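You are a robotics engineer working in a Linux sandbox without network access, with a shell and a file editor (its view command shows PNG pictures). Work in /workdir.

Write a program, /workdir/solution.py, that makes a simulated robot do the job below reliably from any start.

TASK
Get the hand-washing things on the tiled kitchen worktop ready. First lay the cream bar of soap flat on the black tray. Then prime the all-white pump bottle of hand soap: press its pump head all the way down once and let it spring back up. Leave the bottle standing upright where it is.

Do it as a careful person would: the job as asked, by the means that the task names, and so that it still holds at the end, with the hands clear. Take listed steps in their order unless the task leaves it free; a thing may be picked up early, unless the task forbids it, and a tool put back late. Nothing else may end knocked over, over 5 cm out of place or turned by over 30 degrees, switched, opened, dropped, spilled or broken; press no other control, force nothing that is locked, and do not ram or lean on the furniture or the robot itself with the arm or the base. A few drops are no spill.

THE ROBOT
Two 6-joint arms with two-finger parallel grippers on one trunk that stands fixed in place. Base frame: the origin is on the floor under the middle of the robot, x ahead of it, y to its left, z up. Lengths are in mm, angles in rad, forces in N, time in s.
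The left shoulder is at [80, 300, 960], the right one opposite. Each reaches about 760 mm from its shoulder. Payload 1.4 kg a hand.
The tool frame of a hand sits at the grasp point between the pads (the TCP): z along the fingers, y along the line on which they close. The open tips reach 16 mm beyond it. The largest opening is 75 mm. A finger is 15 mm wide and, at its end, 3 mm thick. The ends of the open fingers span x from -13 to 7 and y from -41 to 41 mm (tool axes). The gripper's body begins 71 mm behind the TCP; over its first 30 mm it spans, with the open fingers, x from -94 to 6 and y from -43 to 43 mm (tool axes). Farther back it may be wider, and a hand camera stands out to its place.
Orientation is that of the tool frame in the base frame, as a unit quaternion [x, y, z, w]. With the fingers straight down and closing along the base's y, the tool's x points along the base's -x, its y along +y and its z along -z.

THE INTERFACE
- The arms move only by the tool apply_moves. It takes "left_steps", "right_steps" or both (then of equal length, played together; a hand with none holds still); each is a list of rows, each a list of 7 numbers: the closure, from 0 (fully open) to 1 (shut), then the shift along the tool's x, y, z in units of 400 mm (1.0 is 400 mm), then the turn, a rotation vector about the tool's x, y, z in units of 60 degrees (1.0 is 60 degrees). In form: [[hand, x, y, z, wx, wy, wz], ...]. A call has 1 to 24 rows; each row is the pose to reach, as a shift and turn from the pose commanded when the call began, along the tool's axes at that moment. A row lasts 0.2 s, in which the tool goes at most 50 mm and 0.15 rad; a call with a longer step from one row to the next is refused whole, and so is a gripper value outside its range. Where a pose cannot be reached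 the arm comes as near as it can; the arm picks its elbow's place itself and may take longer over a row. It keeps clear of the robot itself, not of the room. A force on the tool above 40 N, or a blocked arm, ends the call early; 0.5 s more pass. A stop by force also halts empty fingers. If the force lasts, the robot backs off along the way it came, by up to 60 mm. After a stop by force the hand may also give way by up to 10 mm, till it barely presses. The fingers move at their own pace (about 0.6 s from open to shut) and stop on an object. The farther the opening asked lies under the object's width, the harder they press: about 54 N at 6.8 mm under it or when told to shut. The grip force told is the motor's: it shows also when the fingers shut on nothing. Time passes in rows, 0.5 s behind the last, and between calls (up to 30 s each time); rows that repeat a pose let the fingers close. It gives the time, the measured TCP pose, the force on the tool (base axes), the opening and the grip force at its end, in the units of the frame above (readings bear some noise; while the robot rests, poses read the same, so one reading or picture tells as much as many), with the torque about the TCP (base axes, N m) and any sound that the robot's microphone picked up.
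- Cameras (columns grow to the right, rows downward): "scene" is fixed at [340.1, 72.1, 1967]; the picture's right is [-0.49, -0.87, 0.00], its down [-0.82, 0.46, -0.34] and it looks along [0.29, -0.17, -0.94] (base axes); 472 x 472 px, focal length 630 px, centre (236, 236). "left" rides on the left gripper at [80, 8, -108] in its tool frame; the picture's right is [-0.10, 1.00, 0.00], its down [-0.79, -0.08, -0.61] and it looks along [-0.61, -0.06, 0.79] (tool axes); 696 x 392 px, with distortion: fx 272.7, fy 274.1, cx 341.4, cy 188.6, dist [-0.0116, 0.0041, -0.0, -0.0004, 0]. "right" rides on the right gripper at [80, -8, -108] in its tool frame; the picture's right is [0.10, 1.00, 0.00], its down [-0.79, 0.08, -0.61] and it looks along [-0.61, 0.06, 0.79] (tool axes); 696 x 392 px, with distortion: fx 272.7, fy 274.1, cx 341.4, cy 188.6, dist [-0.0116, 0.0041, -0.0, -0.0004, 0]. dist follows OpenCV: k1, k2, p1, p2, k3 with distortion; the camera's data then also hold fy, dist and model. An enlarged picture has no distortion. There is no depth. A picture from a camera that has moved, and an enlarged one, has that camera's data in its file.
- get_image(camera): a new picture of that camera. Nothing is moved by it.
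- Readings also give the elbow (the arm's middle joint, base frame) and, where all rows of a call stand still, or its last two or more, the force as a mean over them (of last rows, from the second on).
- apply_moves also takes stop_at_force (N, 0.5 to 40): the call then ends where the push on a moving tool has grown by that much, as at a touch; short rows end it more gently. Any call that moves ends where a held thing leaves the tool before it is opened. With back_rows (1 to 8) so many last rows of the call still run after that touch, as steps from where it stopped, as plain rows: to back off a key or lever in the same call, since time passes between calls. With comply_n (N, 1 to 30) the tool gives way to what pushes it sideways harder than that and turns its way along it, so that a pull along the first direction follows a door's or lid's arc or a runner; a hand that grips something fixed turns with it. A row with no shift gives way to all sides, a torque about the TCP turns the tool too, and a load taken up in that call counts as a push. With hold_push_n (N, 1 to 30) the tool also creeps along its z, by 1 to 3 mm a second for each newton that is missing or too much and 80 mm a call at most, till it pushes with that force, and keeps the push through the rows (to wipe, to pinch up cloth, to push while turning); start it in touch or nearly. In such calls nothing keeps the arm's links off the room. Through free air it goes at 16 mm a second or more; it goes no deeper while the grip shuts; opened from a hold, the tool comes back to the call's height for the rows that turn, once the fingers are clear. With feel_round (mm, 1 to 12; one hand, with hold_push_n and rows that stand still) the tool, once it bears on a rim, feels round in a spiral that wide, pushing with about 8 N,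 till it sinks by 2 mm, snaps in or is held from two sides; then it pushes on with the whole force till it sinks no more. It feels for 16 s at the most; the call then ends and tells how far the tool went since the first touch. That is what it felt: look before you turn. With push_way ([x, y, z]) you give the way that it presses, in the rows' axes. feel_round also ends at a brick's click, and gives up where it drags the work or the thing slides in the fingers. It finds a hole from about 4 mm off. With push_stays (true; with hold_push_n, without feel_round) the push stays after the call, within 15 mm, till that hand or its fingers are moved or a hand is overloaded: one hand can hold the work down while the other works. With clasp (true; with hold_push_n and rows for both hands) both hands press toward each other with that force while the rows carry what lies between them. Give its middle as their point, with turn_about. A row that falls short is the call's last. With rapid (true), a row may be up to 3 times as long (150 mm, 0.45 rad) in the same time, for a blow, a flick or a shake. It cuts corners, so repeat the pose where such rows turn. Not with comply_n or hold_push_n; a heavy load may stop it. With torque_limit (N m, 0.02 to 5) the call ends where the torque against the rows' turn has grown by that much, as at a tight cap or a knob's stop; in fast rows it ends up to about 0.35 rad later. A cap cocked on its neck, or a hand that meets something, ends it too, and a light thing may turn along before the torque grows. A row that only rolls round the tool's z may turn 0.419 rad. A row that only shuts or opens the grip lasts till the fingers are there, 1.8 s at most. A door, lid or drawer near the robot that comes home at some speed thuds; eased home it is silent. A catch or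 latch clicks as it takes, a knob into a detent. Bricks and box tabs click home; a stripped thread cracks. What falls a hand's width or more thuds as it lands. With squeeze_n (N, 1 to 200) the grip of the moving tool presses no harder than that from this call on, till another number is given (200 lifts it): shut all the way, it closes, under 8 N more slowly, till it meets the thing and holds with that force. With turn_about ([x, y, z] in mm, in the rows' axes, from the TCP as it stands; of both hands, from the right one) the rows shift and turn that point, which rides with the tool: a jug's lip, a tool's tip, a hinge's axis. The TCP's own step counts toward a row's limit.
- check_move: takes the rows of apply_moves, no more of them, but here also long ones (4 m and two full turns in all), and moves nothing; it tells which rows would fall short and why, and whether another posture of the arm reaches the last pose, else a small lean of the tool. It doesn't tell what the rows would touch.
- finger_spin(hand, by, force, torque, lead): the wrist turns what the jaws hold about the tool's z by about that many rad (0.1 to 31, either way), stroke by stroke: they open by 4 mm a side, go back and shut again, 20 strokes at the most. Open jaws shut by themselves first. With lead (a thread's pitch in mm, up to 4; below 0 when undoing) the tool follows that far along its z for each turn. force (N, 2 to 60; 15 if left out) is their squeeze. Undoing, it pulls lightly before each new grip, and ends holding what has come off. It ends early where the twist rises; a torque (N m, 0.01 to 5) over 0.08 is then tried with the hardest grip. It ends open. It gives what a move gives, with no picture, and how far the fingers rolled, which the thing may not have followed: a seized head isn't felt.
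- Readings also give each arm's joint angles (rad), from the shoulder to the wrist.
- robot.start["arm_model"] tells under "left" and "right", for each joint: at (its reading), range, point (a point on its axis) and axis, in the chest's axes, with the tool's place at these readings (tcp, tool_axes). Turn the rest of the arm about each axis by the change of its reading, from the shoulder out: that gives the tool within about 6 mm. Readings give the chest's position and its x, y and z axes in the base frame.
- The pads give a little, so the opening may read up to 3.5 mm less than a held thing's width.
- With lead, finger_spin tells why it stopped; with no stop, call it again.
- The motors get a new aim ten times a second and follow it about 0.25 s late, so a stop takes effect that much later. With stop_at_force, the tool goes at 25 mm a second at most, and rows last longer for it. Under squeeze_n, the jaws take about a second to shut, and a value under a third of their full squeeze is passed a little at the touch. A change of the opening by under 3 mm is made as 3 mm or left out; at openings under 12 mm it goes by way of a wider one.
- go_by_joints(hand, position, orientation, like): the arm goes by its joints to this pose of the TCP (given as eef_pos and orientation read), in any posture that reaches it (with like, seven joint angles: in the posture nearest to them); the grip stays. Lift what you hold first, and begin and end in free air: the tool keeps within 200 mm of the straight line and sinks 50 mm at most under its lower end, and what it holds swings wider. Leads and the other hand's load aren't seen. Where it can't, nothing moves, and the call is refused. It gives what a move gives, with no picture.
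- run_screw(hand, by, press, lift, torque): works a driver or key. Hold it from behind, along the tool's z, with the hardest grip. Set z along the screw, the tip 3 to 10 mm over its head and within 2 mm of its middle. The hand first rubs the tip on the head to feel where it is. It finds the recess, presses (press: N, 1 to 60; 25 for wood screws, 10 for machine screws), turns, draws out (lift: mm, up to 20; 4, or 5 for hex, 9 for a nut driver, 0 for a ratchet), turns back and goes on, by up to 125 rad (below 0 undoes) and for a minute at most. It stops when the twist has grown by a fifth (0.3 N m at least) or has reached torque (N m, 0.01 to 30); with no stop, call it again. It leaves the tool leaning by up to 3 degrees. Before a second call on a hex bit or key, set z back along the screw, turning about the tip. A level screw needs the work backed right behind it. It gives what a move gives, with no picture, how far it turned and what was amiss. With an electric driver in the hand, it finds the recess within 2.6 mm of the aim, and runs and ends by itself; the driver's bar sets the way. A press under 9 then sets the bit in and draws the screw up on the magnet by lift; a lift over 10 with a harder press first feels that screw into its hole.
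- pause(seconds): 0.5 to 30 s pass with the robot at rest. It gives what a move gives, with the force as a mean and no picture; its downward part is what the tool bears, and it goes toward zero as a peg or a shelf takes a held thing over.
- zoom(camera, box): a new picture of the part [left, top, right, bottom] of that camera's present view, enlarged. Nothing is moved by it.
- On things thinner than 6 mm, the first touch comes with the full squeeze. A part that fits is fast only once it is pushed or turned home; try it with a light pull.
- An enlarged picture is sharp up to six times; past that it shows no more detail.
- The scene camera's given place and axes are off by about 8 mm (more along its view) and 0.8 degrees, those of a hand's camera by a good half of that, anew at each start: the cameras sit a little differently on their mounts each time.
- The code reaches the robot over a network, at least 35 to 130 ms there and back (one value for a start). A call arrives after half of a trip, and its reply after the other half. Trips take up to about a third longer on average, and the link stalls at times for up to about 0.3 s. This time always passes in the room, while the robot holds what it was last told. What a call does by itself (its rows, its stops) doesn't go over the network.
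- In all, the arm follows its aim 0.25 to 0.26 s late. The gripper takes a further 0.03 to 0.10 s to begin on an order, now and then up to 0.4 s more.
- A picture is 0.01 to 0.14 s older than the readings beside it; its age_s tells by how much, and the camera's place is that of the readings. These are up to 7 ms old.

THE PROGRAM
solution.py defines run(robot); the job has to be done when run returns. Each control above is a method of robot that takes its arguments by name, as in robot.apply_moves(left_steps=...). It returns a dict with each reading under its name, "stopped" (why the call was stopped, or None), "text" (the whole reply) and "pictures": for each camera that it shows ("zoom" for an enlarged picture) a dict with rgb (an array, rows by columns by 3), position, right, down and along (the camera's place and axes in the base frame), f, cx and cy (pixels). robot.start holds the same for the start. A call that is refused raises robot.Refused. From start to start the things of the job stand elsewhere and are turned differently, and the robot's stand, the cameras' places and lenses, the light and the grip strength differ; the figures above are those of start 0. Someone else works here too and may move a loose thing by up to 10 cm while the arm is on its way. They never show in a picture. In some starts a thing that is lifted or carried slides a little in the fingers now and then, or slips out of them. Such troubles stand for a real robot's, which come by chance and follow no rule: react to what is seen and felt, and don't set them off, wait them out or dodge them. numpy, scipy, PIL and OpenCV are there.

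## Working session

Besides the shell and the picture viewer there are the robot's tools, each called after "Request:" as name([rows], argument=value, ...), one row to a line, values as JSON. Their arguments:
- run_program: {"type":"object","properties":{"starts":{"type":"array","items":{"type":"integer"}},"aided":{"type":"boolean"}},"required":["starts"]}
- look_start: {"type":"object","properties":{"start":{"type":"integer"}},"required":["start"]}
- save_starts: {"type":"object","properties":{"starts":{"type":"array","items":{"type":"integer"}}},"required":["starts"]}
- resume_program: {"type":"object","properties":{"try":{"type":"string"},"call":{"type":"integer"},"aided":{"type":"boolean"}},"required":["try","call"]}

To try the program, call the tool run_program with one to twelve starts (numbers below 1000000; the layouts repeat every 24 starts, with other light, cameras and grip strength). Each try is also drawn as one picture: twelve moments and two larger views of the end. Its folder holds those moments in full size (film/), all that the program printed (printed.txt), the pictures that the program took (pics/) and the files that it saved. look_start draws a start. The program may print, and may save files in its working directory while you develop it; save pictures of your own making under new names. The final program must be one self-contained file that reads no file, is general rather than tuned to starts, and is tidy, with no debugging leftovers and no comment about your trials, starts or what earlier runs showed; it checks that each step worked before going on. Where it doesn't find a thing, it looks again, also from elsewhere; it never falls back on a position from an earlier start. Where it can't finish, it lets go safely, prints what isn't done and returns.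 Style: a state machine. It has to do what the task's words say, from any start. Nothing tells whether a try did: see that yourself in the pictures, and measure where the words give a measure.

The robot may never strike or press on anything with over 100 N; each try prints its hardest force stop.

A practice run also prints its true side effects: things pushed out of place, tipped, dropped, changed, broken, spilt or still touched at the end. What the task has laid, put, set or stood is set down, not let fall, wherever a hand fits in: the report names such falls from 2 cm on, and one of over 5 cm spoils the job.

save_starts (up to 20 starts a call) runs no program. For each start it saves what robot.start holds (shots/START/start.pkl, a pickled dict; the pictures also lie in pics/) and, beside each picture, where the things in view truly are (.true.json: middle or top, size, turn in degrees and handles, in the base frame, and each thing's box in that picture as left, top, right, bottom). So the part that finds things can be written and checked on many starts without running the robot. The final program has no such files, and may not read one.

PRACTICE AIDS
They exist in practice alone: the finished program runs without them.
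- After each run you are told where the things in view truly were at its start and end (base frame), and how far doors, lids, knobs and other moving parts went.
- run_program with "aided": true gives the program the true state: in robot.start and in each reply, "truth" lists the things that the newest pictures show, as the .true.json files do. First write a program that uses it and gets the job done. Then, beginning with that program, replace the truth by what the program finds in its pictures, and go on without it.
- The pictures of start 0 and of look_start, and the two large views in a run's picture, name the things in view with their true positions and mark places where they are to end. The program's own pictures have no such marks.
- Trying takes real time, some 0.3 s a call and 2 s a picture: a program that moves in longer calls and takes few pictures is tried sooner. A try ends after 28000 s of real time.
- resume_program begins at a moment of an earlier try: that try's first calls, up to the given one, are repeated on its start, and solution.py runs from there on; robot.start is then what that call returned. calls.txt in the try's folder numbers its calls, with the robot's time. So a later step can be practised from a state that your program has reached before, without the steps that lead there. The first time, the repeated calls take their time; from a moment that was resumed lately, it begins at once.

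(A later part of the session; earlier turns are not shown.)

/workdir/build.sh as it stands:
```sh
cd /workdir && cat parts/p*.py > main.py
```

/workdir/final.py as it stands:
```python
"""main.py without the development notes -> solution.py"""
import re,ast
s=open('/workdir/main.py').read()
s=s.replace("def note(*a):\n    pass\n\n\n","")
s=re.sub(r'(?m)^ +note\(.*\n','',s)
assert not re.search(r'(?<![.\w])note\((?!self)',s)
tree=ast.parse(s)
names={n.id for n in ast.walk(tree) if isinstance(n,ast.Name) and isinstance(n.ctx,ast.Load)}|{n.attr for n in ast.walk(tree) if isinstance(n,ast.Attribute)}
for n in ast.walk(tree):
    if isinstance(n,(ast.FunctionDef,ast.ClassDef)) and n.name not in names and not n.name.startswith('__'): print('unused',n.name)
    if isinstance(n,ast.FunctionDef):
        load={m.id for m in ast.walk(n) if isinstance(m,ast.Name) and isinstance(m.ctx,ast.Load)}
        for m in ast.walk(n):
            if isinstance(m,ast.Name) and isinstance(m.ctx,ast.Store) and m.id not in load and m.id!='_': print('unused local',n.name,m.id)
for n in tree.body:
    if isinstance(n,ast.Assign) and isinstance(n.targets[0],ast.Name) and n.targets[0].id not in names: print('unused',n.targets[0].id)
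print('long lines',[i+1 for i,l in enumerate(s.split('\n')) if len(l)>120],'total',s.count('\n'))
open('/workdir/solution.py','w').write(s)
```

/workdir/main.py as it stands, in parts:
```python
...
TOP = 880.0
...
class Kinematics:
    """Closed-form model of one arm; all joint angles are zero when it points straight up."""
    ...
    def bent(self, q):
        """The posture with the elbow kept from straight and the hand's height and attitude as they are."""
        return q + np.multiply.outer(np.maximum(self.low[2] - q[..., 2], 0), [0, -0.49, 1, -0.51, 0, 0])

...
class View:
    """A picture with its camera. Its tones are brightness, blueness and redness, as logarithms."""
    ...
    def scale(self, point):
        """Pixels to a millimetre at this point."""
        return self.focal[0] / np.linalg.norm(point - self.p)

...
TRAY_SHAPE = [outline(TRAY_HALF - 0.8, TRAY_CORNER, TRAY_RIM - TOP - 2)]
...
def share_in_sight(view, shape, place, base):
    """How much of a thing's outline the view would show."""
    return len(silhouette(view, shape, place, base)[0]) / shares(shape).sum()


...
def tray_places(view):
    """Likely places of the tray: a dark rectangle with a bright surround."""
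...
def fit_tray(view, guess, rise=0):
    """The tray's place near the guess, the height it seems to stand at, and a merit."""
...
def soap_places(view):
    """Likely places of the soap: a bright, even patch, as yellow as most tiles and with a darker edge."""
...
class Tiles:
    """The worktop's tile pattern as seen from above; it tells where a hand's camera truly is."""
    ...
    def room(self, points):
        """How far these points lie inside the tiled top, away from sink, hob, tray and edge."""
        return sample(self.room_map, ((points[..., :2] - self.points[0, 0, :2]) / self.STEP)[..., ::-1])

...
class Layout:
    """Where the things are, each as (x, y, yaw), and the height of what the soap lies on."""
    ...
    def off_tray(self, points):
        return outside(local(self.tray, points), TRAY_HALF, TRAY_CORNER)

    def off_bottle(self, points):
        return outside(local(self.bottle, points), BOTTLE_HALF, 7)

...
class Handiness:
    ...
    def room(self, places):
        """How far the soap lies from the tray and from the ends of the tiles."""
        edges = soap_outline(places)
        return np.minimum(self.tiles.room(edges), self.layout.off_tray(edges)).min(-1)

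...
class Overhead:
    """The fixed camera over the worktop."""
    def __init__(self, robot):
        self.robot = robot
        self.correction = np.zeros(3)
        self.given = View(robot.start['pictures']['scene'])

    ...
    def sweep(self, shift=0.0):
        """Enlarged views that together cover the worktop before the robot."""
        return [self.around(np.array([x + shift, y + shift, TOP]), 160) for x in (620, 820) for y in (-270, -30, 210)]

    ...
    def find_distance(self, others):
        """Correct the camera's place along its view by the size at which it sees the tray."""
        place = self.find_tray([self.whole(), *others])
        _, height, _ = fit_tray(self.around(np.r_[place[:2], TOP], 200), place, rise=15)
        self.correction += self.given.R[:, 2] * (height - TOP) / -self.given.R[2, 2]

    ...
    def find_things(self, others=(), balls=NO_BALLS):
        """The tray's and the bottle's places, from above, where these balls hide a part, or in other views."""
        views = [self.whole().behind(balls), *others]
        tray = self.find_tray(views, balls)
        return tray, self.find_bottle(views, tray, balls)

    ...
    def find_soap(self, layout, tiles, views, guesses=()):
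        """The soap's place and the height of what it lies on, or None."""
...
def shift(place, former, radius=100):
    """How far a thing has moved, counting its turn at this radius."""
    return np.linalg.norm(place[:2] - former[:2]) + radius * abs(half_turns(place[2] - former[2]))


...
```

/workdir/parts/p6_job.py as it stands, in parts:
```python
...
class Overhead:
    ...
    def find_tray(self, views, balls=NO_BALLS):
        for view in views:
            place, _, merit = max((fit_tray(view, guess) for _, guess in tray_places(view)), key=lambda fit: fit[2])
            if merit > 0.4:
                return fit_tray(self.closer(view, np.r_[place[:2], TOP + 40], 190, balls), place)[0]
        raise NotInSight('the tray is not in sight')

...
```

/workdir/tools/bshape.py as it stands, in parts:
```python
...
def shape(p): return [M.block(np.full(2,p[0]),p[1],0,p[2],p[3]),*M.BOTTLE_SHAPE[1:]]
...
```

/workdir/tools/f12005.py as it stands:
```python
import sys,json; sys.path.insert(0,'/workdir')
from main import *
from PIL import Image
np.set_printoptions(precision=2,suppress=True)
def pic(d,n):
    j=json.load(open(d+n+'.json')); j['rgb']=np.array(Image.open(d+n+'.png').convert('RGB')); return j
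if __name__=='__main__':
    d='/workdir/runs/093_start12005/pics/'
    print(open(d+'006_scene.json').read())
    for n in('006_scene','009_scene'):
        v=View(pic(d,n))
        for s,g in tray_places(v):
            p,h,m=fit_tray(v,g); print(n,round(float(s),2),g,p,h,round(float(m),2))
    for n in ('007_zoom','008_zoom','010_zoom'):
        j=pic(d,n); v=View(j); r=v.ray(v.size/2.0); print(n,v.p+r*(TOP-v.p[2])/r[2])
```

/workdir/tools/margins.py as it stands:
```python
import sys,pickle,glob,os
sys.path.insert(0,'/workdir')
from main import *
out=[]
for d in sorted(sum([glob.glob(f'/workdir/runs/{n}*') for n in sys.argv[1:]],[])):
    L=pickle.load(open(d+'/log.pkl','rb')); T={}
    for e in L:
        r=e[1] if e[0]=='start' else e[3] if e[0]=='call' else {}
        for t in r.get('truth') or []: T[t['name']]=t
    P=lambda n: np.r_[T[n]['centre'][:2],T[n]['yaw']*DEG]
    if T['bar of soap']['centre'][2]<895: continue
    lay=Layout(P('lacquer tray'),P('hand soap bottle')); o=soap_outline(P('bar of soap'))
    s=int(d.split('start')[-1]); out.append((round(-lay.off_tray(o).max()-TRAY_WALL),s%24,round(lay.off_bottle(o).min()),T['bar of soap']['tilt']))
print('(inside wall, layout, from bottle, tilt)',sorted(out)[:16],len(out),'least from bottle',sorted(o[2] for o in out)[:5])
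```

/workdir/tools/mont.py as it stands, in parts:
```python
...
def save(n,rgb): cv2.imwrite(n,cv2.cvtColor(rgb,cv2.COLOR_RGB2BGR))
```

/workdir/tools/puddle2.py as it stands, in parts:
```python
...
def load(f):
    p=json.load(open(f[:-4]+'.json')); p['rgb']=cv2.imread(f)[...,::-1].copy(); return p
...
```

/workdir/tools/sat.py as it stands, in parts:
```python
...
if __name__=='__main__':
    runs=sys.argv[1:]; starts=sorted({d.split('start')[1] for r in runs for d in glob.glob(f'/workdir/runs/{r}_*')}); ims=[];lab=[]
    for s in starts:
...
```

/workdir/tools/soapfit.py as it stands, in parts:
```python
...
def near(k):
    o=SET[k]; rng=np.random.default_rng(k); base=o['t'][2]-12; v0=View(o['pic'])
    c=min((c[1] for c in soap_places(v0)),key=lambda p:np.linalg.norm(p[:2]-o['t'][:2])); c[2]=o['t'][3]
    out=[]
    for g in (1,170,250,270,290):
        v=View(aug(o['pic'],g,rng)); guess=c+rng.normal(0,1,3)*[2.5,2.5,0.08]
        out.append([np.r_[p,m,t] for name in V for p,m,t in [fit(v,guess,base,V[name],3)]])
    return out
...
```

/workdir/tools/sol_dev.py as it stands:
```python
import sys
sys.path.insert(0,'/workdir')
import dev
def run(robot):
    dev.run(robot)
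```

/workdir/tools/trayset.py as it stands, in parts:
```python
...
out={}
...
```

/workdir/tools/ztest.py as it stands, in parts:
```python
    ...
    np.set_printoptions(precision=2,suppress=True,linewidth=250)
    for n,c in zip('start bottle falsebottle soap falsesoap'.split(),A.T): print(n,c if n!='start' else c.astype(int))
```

```bash
cd /workdir && nproc && cat tools/trayset.py && cat > tools/traycand.py <<'EOF'
import sys,json,glob,os,pickle; sys.path.insert(0,'/workdir')
from f12005 import *
from multiprocessing import Pool
cv2.setNumThreads(1)
LAY={}
for f in glob.glob('/workdir/shots/*/pics/000_scene.true.json'):
    n=int(f.split('/')[-3]); T=json.load(open(f)); T=T if isinstance(T,list) else T.get('things',T)
    for t in T:
        if t['name']=='lacquer tray': LAY[n%24]=np.array(t.get('centre') or t.get('middle'))[:2]
jobs={}
for f in glob.glob('/workdir/shots/*/pics/000_scene.png'): jobs[int(f.split('/')[-3])]=(os.path.dirname(f)+'/','000_scene')
for f in glob.glob('/workdir/runs/*/pics/006_scene.png'): jobs[int(f.split('/')[-3].split('start')[1].split('_')[0])]=(os.path.dirname(f)+'/','006_scene')
def work(n):
    v=View(pic(*jobs[n])); out=[]
    for s,g in tray_places(v):
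        p,h,m=fit_tray(v,g); out.append([n,s,m,share_in_sight(v,TRAY_SHAPE,p,TOP),np.linalg.norm(p[:2]-LAY[n%24]),*p])
    return out
if __name__=='__main__':
    with Pool() as P: R=np.array(P.map(work,sorted(jobs)))
    np.save('/workdir/tools/traycand.npy',R); print(R.shape,len(LAY))
EOF
cd tools && time python3 traycand.py && python3 - <<'EOF'
import numpy as np
np.set_printoptions(precision=2,suppress=True,linewidth=160)
R=np.load('/workdir/tools/traycand.npy'); A=R.reshape(-1,R.shape[-1]); t=A[:,4]<45
print('true',t.sum(),'first is true',(R[:,0,4]<45).sum(),'of',len(R))
for nm,S in(('true',A[t]),('false',A[~t])):
    for j,k in((1,'score'),(2,'merit'),(3,'share')): print(nm,k,np.percentile(S[:,j],[0,1,5,50,95,99,100]))
    print(nm,'merit*share',np.percentile(S[:,2]*S[:,3],[0,1,5,50,95,99,100]))
F=A[~t]; print(F[np.argsort(-F[:,2])[:8]]); T=A[t]; print(T[np.argsort(T[:,2])[:5]]); print(T[np.argsort(T[:,3])[:4]])
EOF
```

```text
2
"""collect the first tray zooms of all runs"""
import sys,pickle,glob,os
out={}
for d in sorted(glob.glob('/workdir/runs/0[3-6]*')):
    if not os.path.exists(d+'/log.pkl'): continue
    s=int(d.split('start')[-1])
    if s in out: continue
    try: L=pickle.load(open(d+'/log.pkl','rb'))
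    except Exception as e: continue
    calls=[e for e in L if e[0]=='call']
    z=[c for c in calls[:9] if c[1]=='zoom' and c[2]['camera']=='scene']
    if not z: continue
    T={t['name']:t for t in L[0][1].get('truth') or []}
    out[s]=(z[0][3]['pictures']['zoom'],T.get('lacquer tray'))
pickle.dump(out,open('/workdir/tools/trayset.pkl','wb')); print(len(out),sorted(out))
(319, 2, 8) 24
true 343 first is true 319 of 319
true score [0.61 0.83 0.99 1.65 1.76 1.79 1.81]
true merit [0.25 0.37 0.54 0.71 0.84 0.86 0.87]
true share [0.88 0.96 1.   1.   1.   1.   1.  ]
true merit*share [0.25 0.37 0.54 0.71 0.84 0.86 0.87]
false score [0.35 0.73 0.82 0.95 1.04 1.1  1.16]
false merit [0.05 0.12 0.2  0.33 0.54 0.64 0.72]
false share [0.4  0.48 0.56 1.   1.   1.   1.  ]
false merit*share [0.05 0.11 0.16 0.31 0.37 0.39 0.41]
[[12005.       0.96     0.72     0.4    443.36   740.77  -568.38     0.01]
 [    8.       0.92     0.69     0.49   375.14   715.34  -562.6      0.01]
 [   19.       0.88     0.68     0.48   460.99   715.8   -546.47     0.02]
 [ 1096.       0.89     0.64     0.46   321.35   708.59  -560.91    -0.01]
 [ 4816.       1.02     0.63     0.62   552.13   717.21   310.7     -0.  ]
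 [  122.       0.95     0.63     0.52   285.88   702.49  -538.04     0.03]
 [ 1065.       0.99     0.6      0.52   316.1    726.97  -553.02    -0.02]
 [ 1013.       0.93     0.59     0.48   499.19   925.21  -551.79     0.01]]
[[1107.      0.98    0.25    1.     42.74  663.85 -172.19    1.4 ]
 [1106.      0.87    0.3     1.     44.77  656.25 -220.07    0.23]
 [4821.      0.82    0.36    1.      9.67  623.61 -217.71    0.44]
 [9623.      0.99    0.36    1.     24.7   646.29 -151.92    0.13]
 [  35.      1.01    0.37    1.     42.56  596.02 -198.41    3.04]]
[[  123.       0.61     0.54     0.88     5.99   654.9   -219.98     1.41]
 [ 1143.       1.56     0.74     0.9     13.83   750.67  -176.77     1.93]
 [12008.       1.22     0.6      0.94     2.82   625.82  -198.93     2.18]
 [ 2415.       1.61     0.81     0.96     4.57   737.44  -166.25     1.92]]
real	1m18.909s
user	2m33.189s
sys	0m0.784s
```

```bash
cd /workdir && python3 - <<'EOF'
import numpy as np
np.set_printoptions(precision=2,suppress=True,linewidth=160)
R=np.load('/workdir/tools/traycand.npy')
print('first: score',np.sort(R[:,0,1])[:6],'merit',np.sort(R[:,0,2])[:6],'error',np.sort(R[:,0,4])[-4:])
same=np.linalg.norm(R[:,0,5:7]-R[:,1,5:7],axis=1)<5
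for nm,f in(('merit',lambda r:r[...,2]),('score+merit',lambda r:r[...,1]+r[...,2]),('merit*share',lambda r:r[...,2]*r[...,3]),('score+merit*share',lambda r:r[...,1]+r[...,2]*r[...,3])):
    m=(f(R[:,0])-f(R[:,1]))[~same]; print(nm,np.sort(m)[:6],R[~same][np.argsort(m)[:3],0,0])
EOF
grep -n "drag\|stopped" runs/093_start12002/calls.txt | head; ls runs/093_start12002/film | head -20; sed -n '38,75p' runs/093_start12002/calls.txt | tr '\n' ';' | cut -c1-900
```

```text
first: score [0.61 0.85 1.07 1.14 1.19 1.2 ] merit [0.42 0.43 0.47 0.47 0.48 0.49] error [33.   33.65 41.18 42.71]
merit [-0.04  0.05  0.06  0.06  0.06  0.07] [12005.  1096. 12010.]
score+merit [0.3  0.41 0.43 0.46 0.49 0.5 ] [1149. 1064. 9621.]
merit*share [0.08 0.12 0.16 0.17 0.18 0.19] [   5. 1123. 1111.]
score+merit*share [0.41 0.43 0.49 0.5  0.5  0.51] [1064. 9621.    6.]
00_0s.png
01_11s.png
02_31s.png
03_44s.png
04_57s.png
05_77s.png
06_98s.png
07_113s.png
08_137s.png
09_146s.png
10_173s.png
11_187s.png
38 41.1 s apply_moves;39 41.2 s get_image;40 44.5 s apply_moves;41 44.6 s zoom;42 47.1 s apply_moves;43 47.2 s get_image;44 51.5 s apply_moves;45 51.6 s get_image;46 55.9 s apply_moves;47 56.8 s go_by_joints;48 56.9 s get_image;49 57.6 s zoom;50 57.8 s zoom;51 58.2 s zoom;52 58.6 s zoom;53 59.0 s zoom;54 59.3 s zoom;55 59.8 s zoom;56 65.5 s apply_moves;57 71.2 s apply_moves;58 76.0 s apply_moves;59 76.2 s zoom;60 76.5 s get_image;61 77.1 s zoom;62 78.8 s apply_moves;63 80.1 s apply_moves;64 81.3 s apply_moves;65 84.5 s apply_moves;66 87.5 s apply_moves;67 89.1 s pause;68 91.2 s apply_moves;69 92.8 s apply_moves;70 98.3 s apply_moves;71 100.4 s apply_moves;72 101.3 s go_by_joints;73 101.4 s get_image;74 102.0 s zoom;75 102.2 s zoom;
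```

View /workdir/runs/093_start12002/film.png

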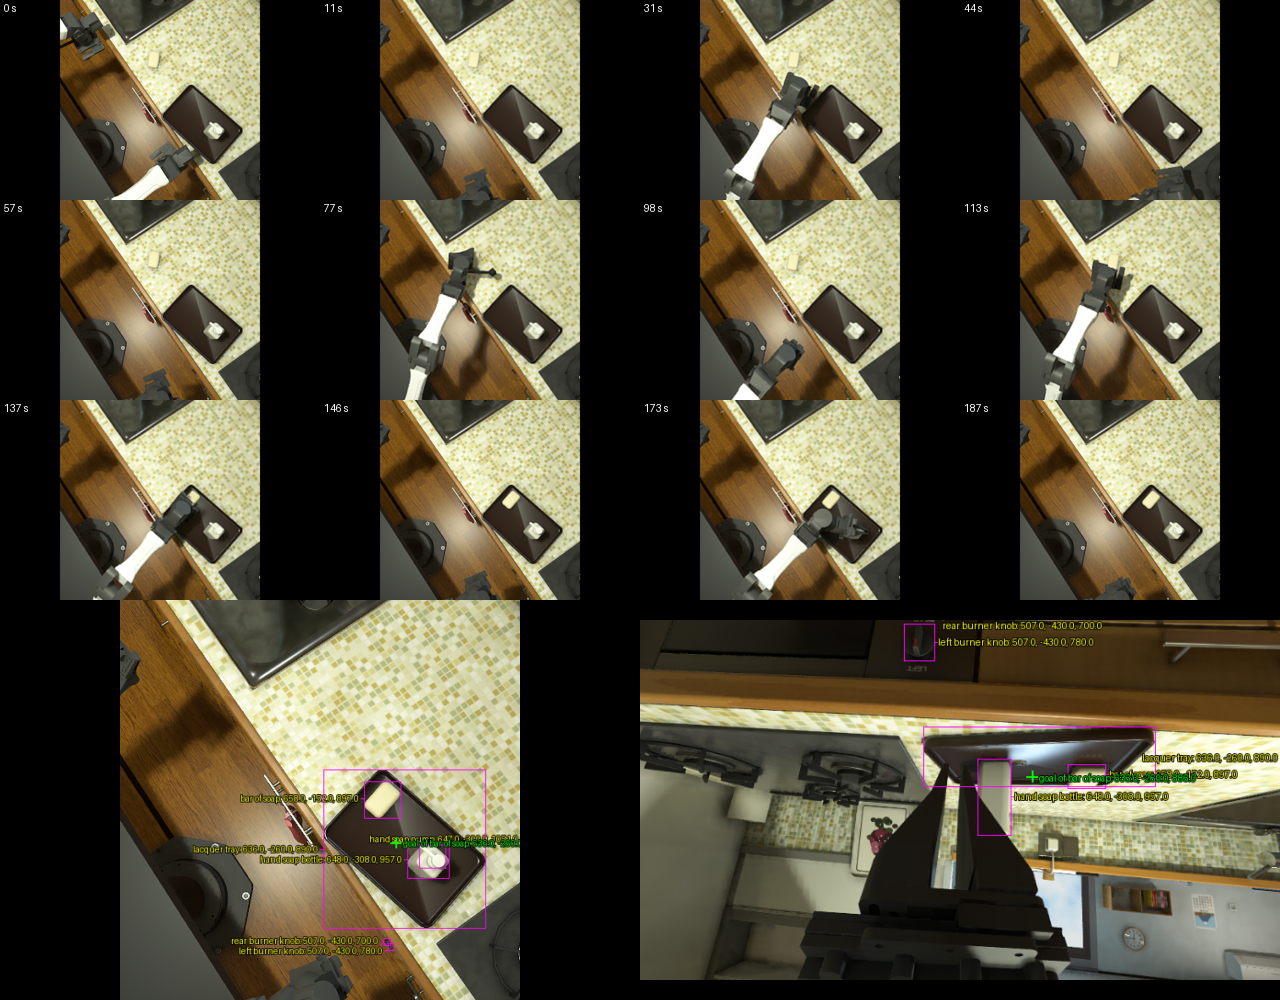

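```bash
cd /workdir && python3 - <<'EOF'
p='/workdir/parts/p6_job.py'; s=open(p).read()
old='''            place, _, merit = max((fit_tray(view, guess) for _, guess in tray_places(view)), key=lambda fit: fit[2])
            if merit > 0.4:
'''
new='''            fits = [(score, *fit_tray(view, guess)) for score, guess in tray_places(view)]
            _, place, _, merit = max(fits, key=lambda fit: fit[0] + fit[3])
            if merit > 0.4:
'''
assert old in s
open(p,'w').write(s.replace(old,new))
EOF
sh build.sh && cp tools/sol_dev.py solution.py
```

```text
(no output)
```

Request:
run_program(starts=[12002,12005], aided=true)

```text
start 12002: the program ran to its end; ended at 192 s after 145 calls; force stops 0; side effects: none; picture: runs/094_start12002/film.png
truly, at the start (base frame, mm): bar of soap middle [627.0, 86.0, 892.0], turned -134.0 degrees; tea tray top [636.0, -260.0, 886.0], turned -77.0 degrees; hand soap pump middle [646.0, -301.0, 1051.0], slid to -0.0 (shut 0.0, open 13.0); left burner knob middle [507.0, -430.0, 780.0], turned to -0.0 degrees (shut 0.0, open 150.0); lacquer tray middle [636.0, -260.0, 890.0], turned -77.0 degrees; rear burner knob middle [507.0, -430.0, 700.0], turned to -0.0 degrees (shut 0.0, open 150.0); hand soap bottle middle [647.0, -309.0, 957.0], turned -167.0 degrees; chopstick drawer middle [702.0, -61.0, 767.0], slid to 0.0 (shut 0.0, open 400.0); right sink cupboard door middle [523.0, 448.0, 505.0], turned to 0.0 degrees (shut 0.0, open 100.0); fish grill drawer middle [602.0, -655.0, 704.0], slid to 0.0 (shut 0.0, open 320.0)
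truly, at the end (base frame, mm): bar of soap middle [659.0, -153.0, 897.0], turned -168.0 degrees; tea tray top [636.0, -260.0, 886.0], turned -77.0 degrees; hand soap pump middle [647.0, -301.0, 1051.0], slid to -0.0 (shut 0.0, open 13.0); left burner knob middle [507.0, -430.0, 780.0], turned to -0.0 degrees (shut 0.0, open 150.0); hand soap bottle middle [648.0, -309.0, 957.0], turned -167.0 degrees; lacquer tray middle [636.0, -260.0, 890.0], turned -77.0 degrees; rear burner knob middle [507.0, -430.0, 700.0], turned to -0.0 degrees (shut 0.0, open 150.0)
truly, parts that move: hand soap pump slides from 0 (shut) to 13 (open) mm: -0 at the start, -0 to 1.7 on the way, -0 at the end; left burner knob turns from 0 (shut) to 150 (open) degrees: -0 at the start, -0 to -0 on the way, -0 at the end; rear burner knob turns from 0 (shut) to 150 (open) degrees: -0 at the start, -0 to -0 on the way, -0 at the end; chopstick drawer slides from 0 (shut) to 400 (open) mm: 0 at the start, 0 to 0 on the way, 0 at the end; right sink cupboard door turns from 0 (shut) to 100 (open) degrees: 0 at the start, 0 to 0 on the way, 0 at the end; fish grill drawer slides from 0 (shut) to 320 (open) mm: 0 at the start, 0 to 0 on the way, 0 at the end; right burner knob turns from 0 (shut) to 150 (open) degrees: -0 at the start, -0 to -0 on the way, -0 at the end; fish grill knob turns from 0 (shut) to 150 (open) degrees: -0 at the start, -0 to -0 on the way, -0 at the end
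drag: the right arm stopped in row 7 (right hand): the arm was blocked (hand on something outside); the commanded pose is now the measured one

start 12005: the program ran to its end; ended at 138 s after 119 calls; force stops 0; side effects: none; picture: runs/094_start12005/film.png
truly, at the start (base frame, mm): bar of soap middle [551.0, 111.0, 893.0], turned 147.0 degrees; tea tray top [652.0, -134.0, 886.0], turned 30.0 degrees; hand soap pump middle [689.0, -113.0, 1051.0], slid to -0.0 (shut 0.0, open 13.0); left burner knob middle [507.0, -430.0, 780.0], turned to 0.0 degrees (shut 0.0, open 150.0); rear burner knob middle [507.0, -430.0, 700.0], turned to -0.0 degrees (shut 0.0, open 150.0); lacquer tray middle [652.0, -134.0, 890.0], turned 30.0 degrees; hand soap bottle middle [695.0, -109.0, 957.0], turned -60.0 degrees; chopstick drawer middle [702.0, -61.0, 767.0], slid to 0.0 (shut 0.0, open 400.0); right sink cupboard door middle [523.0, 448.0, 505.0], turned to 0.0 degrees (shut 0.0, open 100.0); fish grill drawer middle [602.0, -655.0, 704.0], slid to 0.0 (shut 0.0, open 320.0)
truly, at the end (base frame, mm): bar of soap middle [553.0, -156.0, 898.0], turned 126.0 degrees; tea tray top [652.0, -134.0, 886.0], turned 30.0 degrees; hand soap pump middle [689.0, -112.0, 1051.0], slid to -0.0 (shut 0.0, open 13.0); left burner knob middle [507.0, -430.0, 780.0], turned to 0.0 degrees (shut 0.0, open 150.0); rear burner knob middle [507.0, -430.0, 700.0], turned to -0.0 degrees (shut 0.0, open 150.0); lacquer tray middle [652.0, -134.0, 890.0], turned 30.0 degrees; hand soap bottle middle [696.0, -108.0, 957.0], turned -60.0 degrees
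truly, parts that move: hand soap pump slides from 0 (shut) to 13 (open) mm: -0 at the start, -0 to 1.9 on the way, -0 at the end; left burner knob turns from 0 (shut) to 150 (open) degrees: 0 at the start, 0 to 0 on the way, 0 at the end; rear burner knob turns from 0 (shut) to 150 (open) degrees: -0 at the start, -0 to -0 on the way, -0 at the end; chopstick drawer slides from 0 (shut) to 400 (open) mm: 0 at the start, 0 to 0 on the way, 0 at the end; right sink cupboard door turns from 0 (shut) to 100 (open) degrees: 0 at the start, 0 to 0 on the way, 0 at the end; fish grill drawer slides from 0 (shut) to 320 (open) mm: 0 at the start, 0 to 0 on the way, 0 at the end
```

```bash
cd /workdir && cp solution_v3.py solution.py; grep -n -A16 "> drag" runs/094_start12002/trace.txt | cut -c1-200 | head -40
```

```text
30:> drag 53 right  [[655.1 107.9 900.5  52.8  62.  -84. ]
31- [616.5  62.  900.5  52.8  62.  -84. ]]
32-   grip 54 right 1 0.0
33-   settle 57 [-1.7  0.1 -2.9] -> [-0.8  0.7 -2.1  0.2  0.1 -0.1] 1
34-    58 watch [-0.  0.  0.] 0.71 1.0
35-    58       [-0.3  0.5 -0.7] 0.97 0.65
36-   look 59 right True pose [653.7 105.3 923.6  54.4  62.9 -84.1] moved [-0.6 -3.3  0.2  1.3  0.8  0. ] 2.1s
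37-    60 soap [-0.9 -0.9  2.4] 0.59 0.32
38-   settle 61 [-1.7  0.3  0.7] -> [-1.7  0.3  0.7  0.4 -0.1  0.1] 0
39-    63 drag [ 1.3  2.6  1.5 -0.2  0.9 -0.7]
40-   STOP 64 stopped in row 7 (right hand): the arm was blocked (hand on something outside); the commanded pose is now the 
41-  TROUBLE the right arm stopped in row 7 (right hand): the arm was blocked (hand on something outside); the commanded pose is now the measured one
42-> recover 64 right 
43-> survey 70  
44-    74 bottle [ 654. -324.   13.] 0.97 0.65
45-    75 bottle [ 550.4 -118.4    2.5] 0.48 0.65
46-    76 bottle [ 550.8 -446.2   87.4] 0.46 0.64
```

```bash
cd /workdir && cat > tools/dragblk.py <<'EOF'
import pickle,sys,glob
sys.path.insert(0,'/workdir')
from main import *
np.set_printoptions(precision=3,suppress=True,linewidth=200)
def show(f,verbose):
    L=pickle.load(open(f,'rb')); st=[e for e in L if e[0]=='start'][0][1]; K={h:Kinematics(st,h) for h in('left','right')}
    state=''; soap=None; out=[]
    for e in L:
        if e[0]=='state': state=e[1]
        if e[0]=='call':
            r=e[3]
            for t in r.get('truth') or []:
                if t['name']=='bar of soap': soap=(t['centre'],t.get('yaw'),t.get('tilt'))
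        if e[0]=='send' and state=='drag':
            _,h,q0,a0,aims,q1,stop=e; a=K[h].bent(np.asarray(aims))
            err=a[-1]-(q0 if stop else q1)
            if np.abs(err).max()>0.05:
                out.append(err)
                if verbose: print(len(a),'err',a[-1]-q1,'q',np.degrees(q1).round(1),'F',r.get(h+'_force'),soap,bool(stop))
    return out
show('/workdir/runs/094_start12002/log.pkl',True)
E=[]
for f in sorted(glob.glob('/workdir/runs/0[5-7]*/log.pkl')):
    try: o=show(f,False)
    except Exception as x: continue
    if o: E.append(np.abs(o).max(0))
E=np.array(E); print(len(E)); print(np.percentile(E,[50,90,100],axis=0))
EOF
python3 tools/dragblk.py
```

```text
14 err [-0.     0.047  0.026  0.082 -0.     0.015] q [ 35.4  67.9  42.2  13.7 -13.8 -88.7] F [-4.0, -3.2, 5.1] ([627.0, 87.0, 893.0], -134.0, 2) False
9 err [-0.006  0.035  0.029  0.139  0.002  0.025] q [ 35.   61.5  56.2   4.7 -14.1 -89.4] F [10.0, 6.7, 2.6] ([618.0, 78.0, 892.0], -133.0, 0) False
7 err [-0.008  0.031  0.039  0.154  0.001  0.026] q [ 34.5  56.2  66.2  -1.2 -14.6 -89.8] F [1.1, 0.8, -0.3] ([605.0, 63.0, 892.0], -133.0, 0) True
28
[[0.013 0.045 0.043 0.123 0.022 0.025]
 [0.016 0.052 0.047 0.13  0.032 0.032]
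 [0.022 0.055 0.21  0.133 0.074 0.04 ]]
```

```bash
cd /workdir && python3 - <<'EOF'
p='/workdir/parts/p6_job.py'; s=open(p).read()
old='''fit[0] + fit[3])
            if merit > 0.4:
'''
assert old in s
open(p,'w').write(s.replace(old,old.replace('0.4','0.35')))
EOF
sh build.sh && cat > tools/surveymargin.py <<'EOF'
"""Replays the first survey of recorded runs from their pictures, and lists the margins of its decisions."""
import sys,json,glob,os,pickle; sys.path.insert(0,'/workdir')
from f12005 import *
import main
from multiprocessing import Pool
cv2.setNumThreads(1)
class Replay:
    def __init__(s,d):
        s.d=d; s.n=5; s.start={'pictures':{'scene':pic(d,'000_scene')}}
    def nxt(s,kind):
        s.n+=1; return {'pictures':{kind:pic(s.d,'%03d_%s'%(s.n,kind))}}
    def get_image(s,camera): return s.nxt('scene')
    def zoom(s,camera,box): return s.nxt('zoom')
def work(d):
    N=[]; main.note=lambda *a:N.append(a); F=[]
    f0=main.fit_soap
    def fs(view,guess,base,shift=5.0):
        r=f0(view,guess,base,shift); F.append((shift,*r)); return r
    main.fit_soap=fs
    try:
        O=Overhead(Replay(d+'/pics/')); O.find_distance([]); L=Layout(*O.find_things()); views=O.sweep(); T=Tiles(views)
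        cand=sorted([(s,p) for v in views for s,p in soap_places(v) if v.scale(np.r_[p[:2],TOP])>0.8 and (L.off_tray(p)<10 or T.room(p[None])[0]>0) and L.off_bottle(p)>20],key=lambda c:-c[0])
        found=O.find_soap(L,T,views)
    except Exception as e: return d,repr(e)[:80]
    finally: main.fit_soap=f0
    if found is None: return d,'no soap at first',[(np.round(p,1),round(m,2)) for _,p,m in F]
    b=[(a[2],shift(a[1],L.bottle,0)) for a in N if a[0]=='bottle']; near=lambda p:np.linalg.norm(p[:2]-found[0][:2])<20
    return d,[max(m for m,s in b if s<15),max([m for m,s in b if s>=15],default=0),min([i for i,(s,p) in enumerate(cand) if near(p)],default=9),
              max([m for sh,p,m in F if sh==5 and near(p)],default=0),max([m for sh,p,m in F if sh==5 and not near(p)],default=0),[a[2] for a in N if a[0]=='found'][-1],O.correction[2]]
if __name__=='__main__':
    D=sorted(d for r in sys.argv[1:] for d in glob.glob(f'/workdir/runs/{r}_*'))
    with Pool() as P: R=P.map(work,D)
    ok=[r for r in R if isinstance(r[1],list)]
    for r in R:
        if not isinstance(r[1],list): print(r)
    A=np.array([r[1] for r in ok]); names=[r[0].split('start')[1] for r in ok]; print(len(ok))
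    for j,(k,sg) in enumerate((('bottle true',1),('bottle false',-1),('soap rank',-1),('soap coarse true',1),('soap coarse false',-1),('soap final',1),('correction',-1))):
        o=np.argsort(sg*A[:,j])[:5]; print(k,'median %.2f worst'%np.median(A[:,j]),A[o,j],[names[i] for i in o])
    m=A[:,3]-A[:,4]; o=np.argsort(m)[:5]; print('soap margin',m[o],[names[i] for i in o])
EOF
cd tools && time python3 surveymargin.py 068 069 074 075 082 093
```

```text
('/workdir/runs/093_start12005', "NotInSight('no upright bottle is in sight')")
71
bottle true median 0.98 worst [0.85 0.87 0.93 0.93 0.93] ['12008', '7204', '4823', '4823', '7215']
bottle false median 0.48 worst [0.56 0.56 0.56 0.56 0.55] ['7223', '7200', '9621', '4821', '7211']
soap rank median 0.00 worst [2. 2. 2. 2. 1.] ['12000', '7221', '12006', '12004', '12011']
soap coarse true median 0.72 worst [0.56 0.6  0.63 0.64 0.64] ['12011', '7215', '12000', '7211', '4821']
soap coarse false median 0.05 worst [0.38 0.34 0.34 0.23 0.2 ] ['7218', '7213', '9618', '7204', '7216']
soap final median 0.74 worst [0.59 0.62 0.62 0.62 0.63] ['9617', '4817', '12009', '4817', '12011']
correction median -9.83 worst [17.28 13.47 11.85  8.55  8.37] ['12010', '9620', '9613', '7220', '7208']
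soap margin [0.32 0.35 0.42 0.44 0.44] ['9618', '7218', '12011', '7213', '7211']
real	3m9.530s
user	6m5.129s
sys	0m2.808s
```

```bash
cd /workdir && sh build.sh && python3 final.py && cp solution.py solution_v4.py && md5sum solution.py && diff solution_v2.py solution_v4.py; ls tools/summ.py tools/margins.py && head -30 tools/summ.py
```

```text
long lines [] total 1854
3ba32ef33f44672b51474daaffb56974  solution.py
1334,1336c1334,1337
<     """The force that the soft wrist can keep up on the pump; one that stays farther from its aim counts as blocked."""
<     per_newton = np.abs(arm.kinematics.give(q, 1.0, contact)[..., 3])
<     return np.minimum(PRESS_FORCE, np.interp(per_newton, [0.016, 0.025], [0.38, 0.42]) / per_newton)
---
>     """The force that the soft joints can keep up on the pump; one that stays farther off its aim counts as blocked."""
>     shoulder, wrist = np.moveaxis(np.abs(arm.kinematics.give(q, 1.0, contact)[..., [1, 3]]), -1, 0)
>     shoulder_lead, wrist_lead = 0.172, np.interp(wrist, [0.016, 0.025], [0.38, 0.42])
>     return np.minimum(PRESS_FORCE, np.minimum(shoulder_lead / shoulder, wrist_lead / wrist))
1404,1405c1405,1407
<             place, _, merit = max((fit_tray(view, guess) for _, guess in tray_places(view)), key=lambda fit: fit[2])
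<             if merit > 0.4:
---
>             fits = [(score, *fit_tray(view, guess)) for score, guess in tray_places(view)]
>             _, place, _, merit = max(fits, key=lambda fit: fit[0] + fit[3])
>             if merit > 0.35:
1710c1712
<         Where the wrist cannot keep up the full force, it gives that for a moment at the bottom.
---
>         Where the arm cannot keep up the full force, it gives that for a moment at the bottom.
tools/margins.py
tools/summ.py
"""one line per run: states, troubles, press"""
import sys,glob,re
for d in sorted(sum([glob.glob(f'/workdir/runs/{a}*') for a in sys.argv[1:]],[]),key=lambda d:(d.split('/')[-1][:3],int(d.split('start')[-1]))):
    out=[]
    for l in open(d+'/trace.txt'):
        w=l.split()
        if l.startswith('>') and w[1] in('pick','push','drag','put','search','give_up','aim'): out.append(w[1]+(w[3][0].upper() if len(w)>3 else ''))
        elif 'TROUBLE' in l: out.append('!'+l.strip()[8:58]+'!')
        elif len(w)>1 and w[1]=='drag': out.append('%d'%round(float(l.split('[')[1].split()[2])))
        elif len(w)>1 and w[1]=='contact': out.append('c'+''.join(l.split('contact')[1].split(']')[0].split()[1:]))
        elif len(w)>1 and w[1]=='pressed': out.append('F'+l.split(']')[1][1:20].strip())
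        elif len(w)>1 and w[1]=='drift': out.append('d'+''.join(w[3:]))
        elif 'Traceback' in l: out.append('CRASH')
    print(d.split('/')[-1].replace('start',''),' '.join(out)[:420])
```

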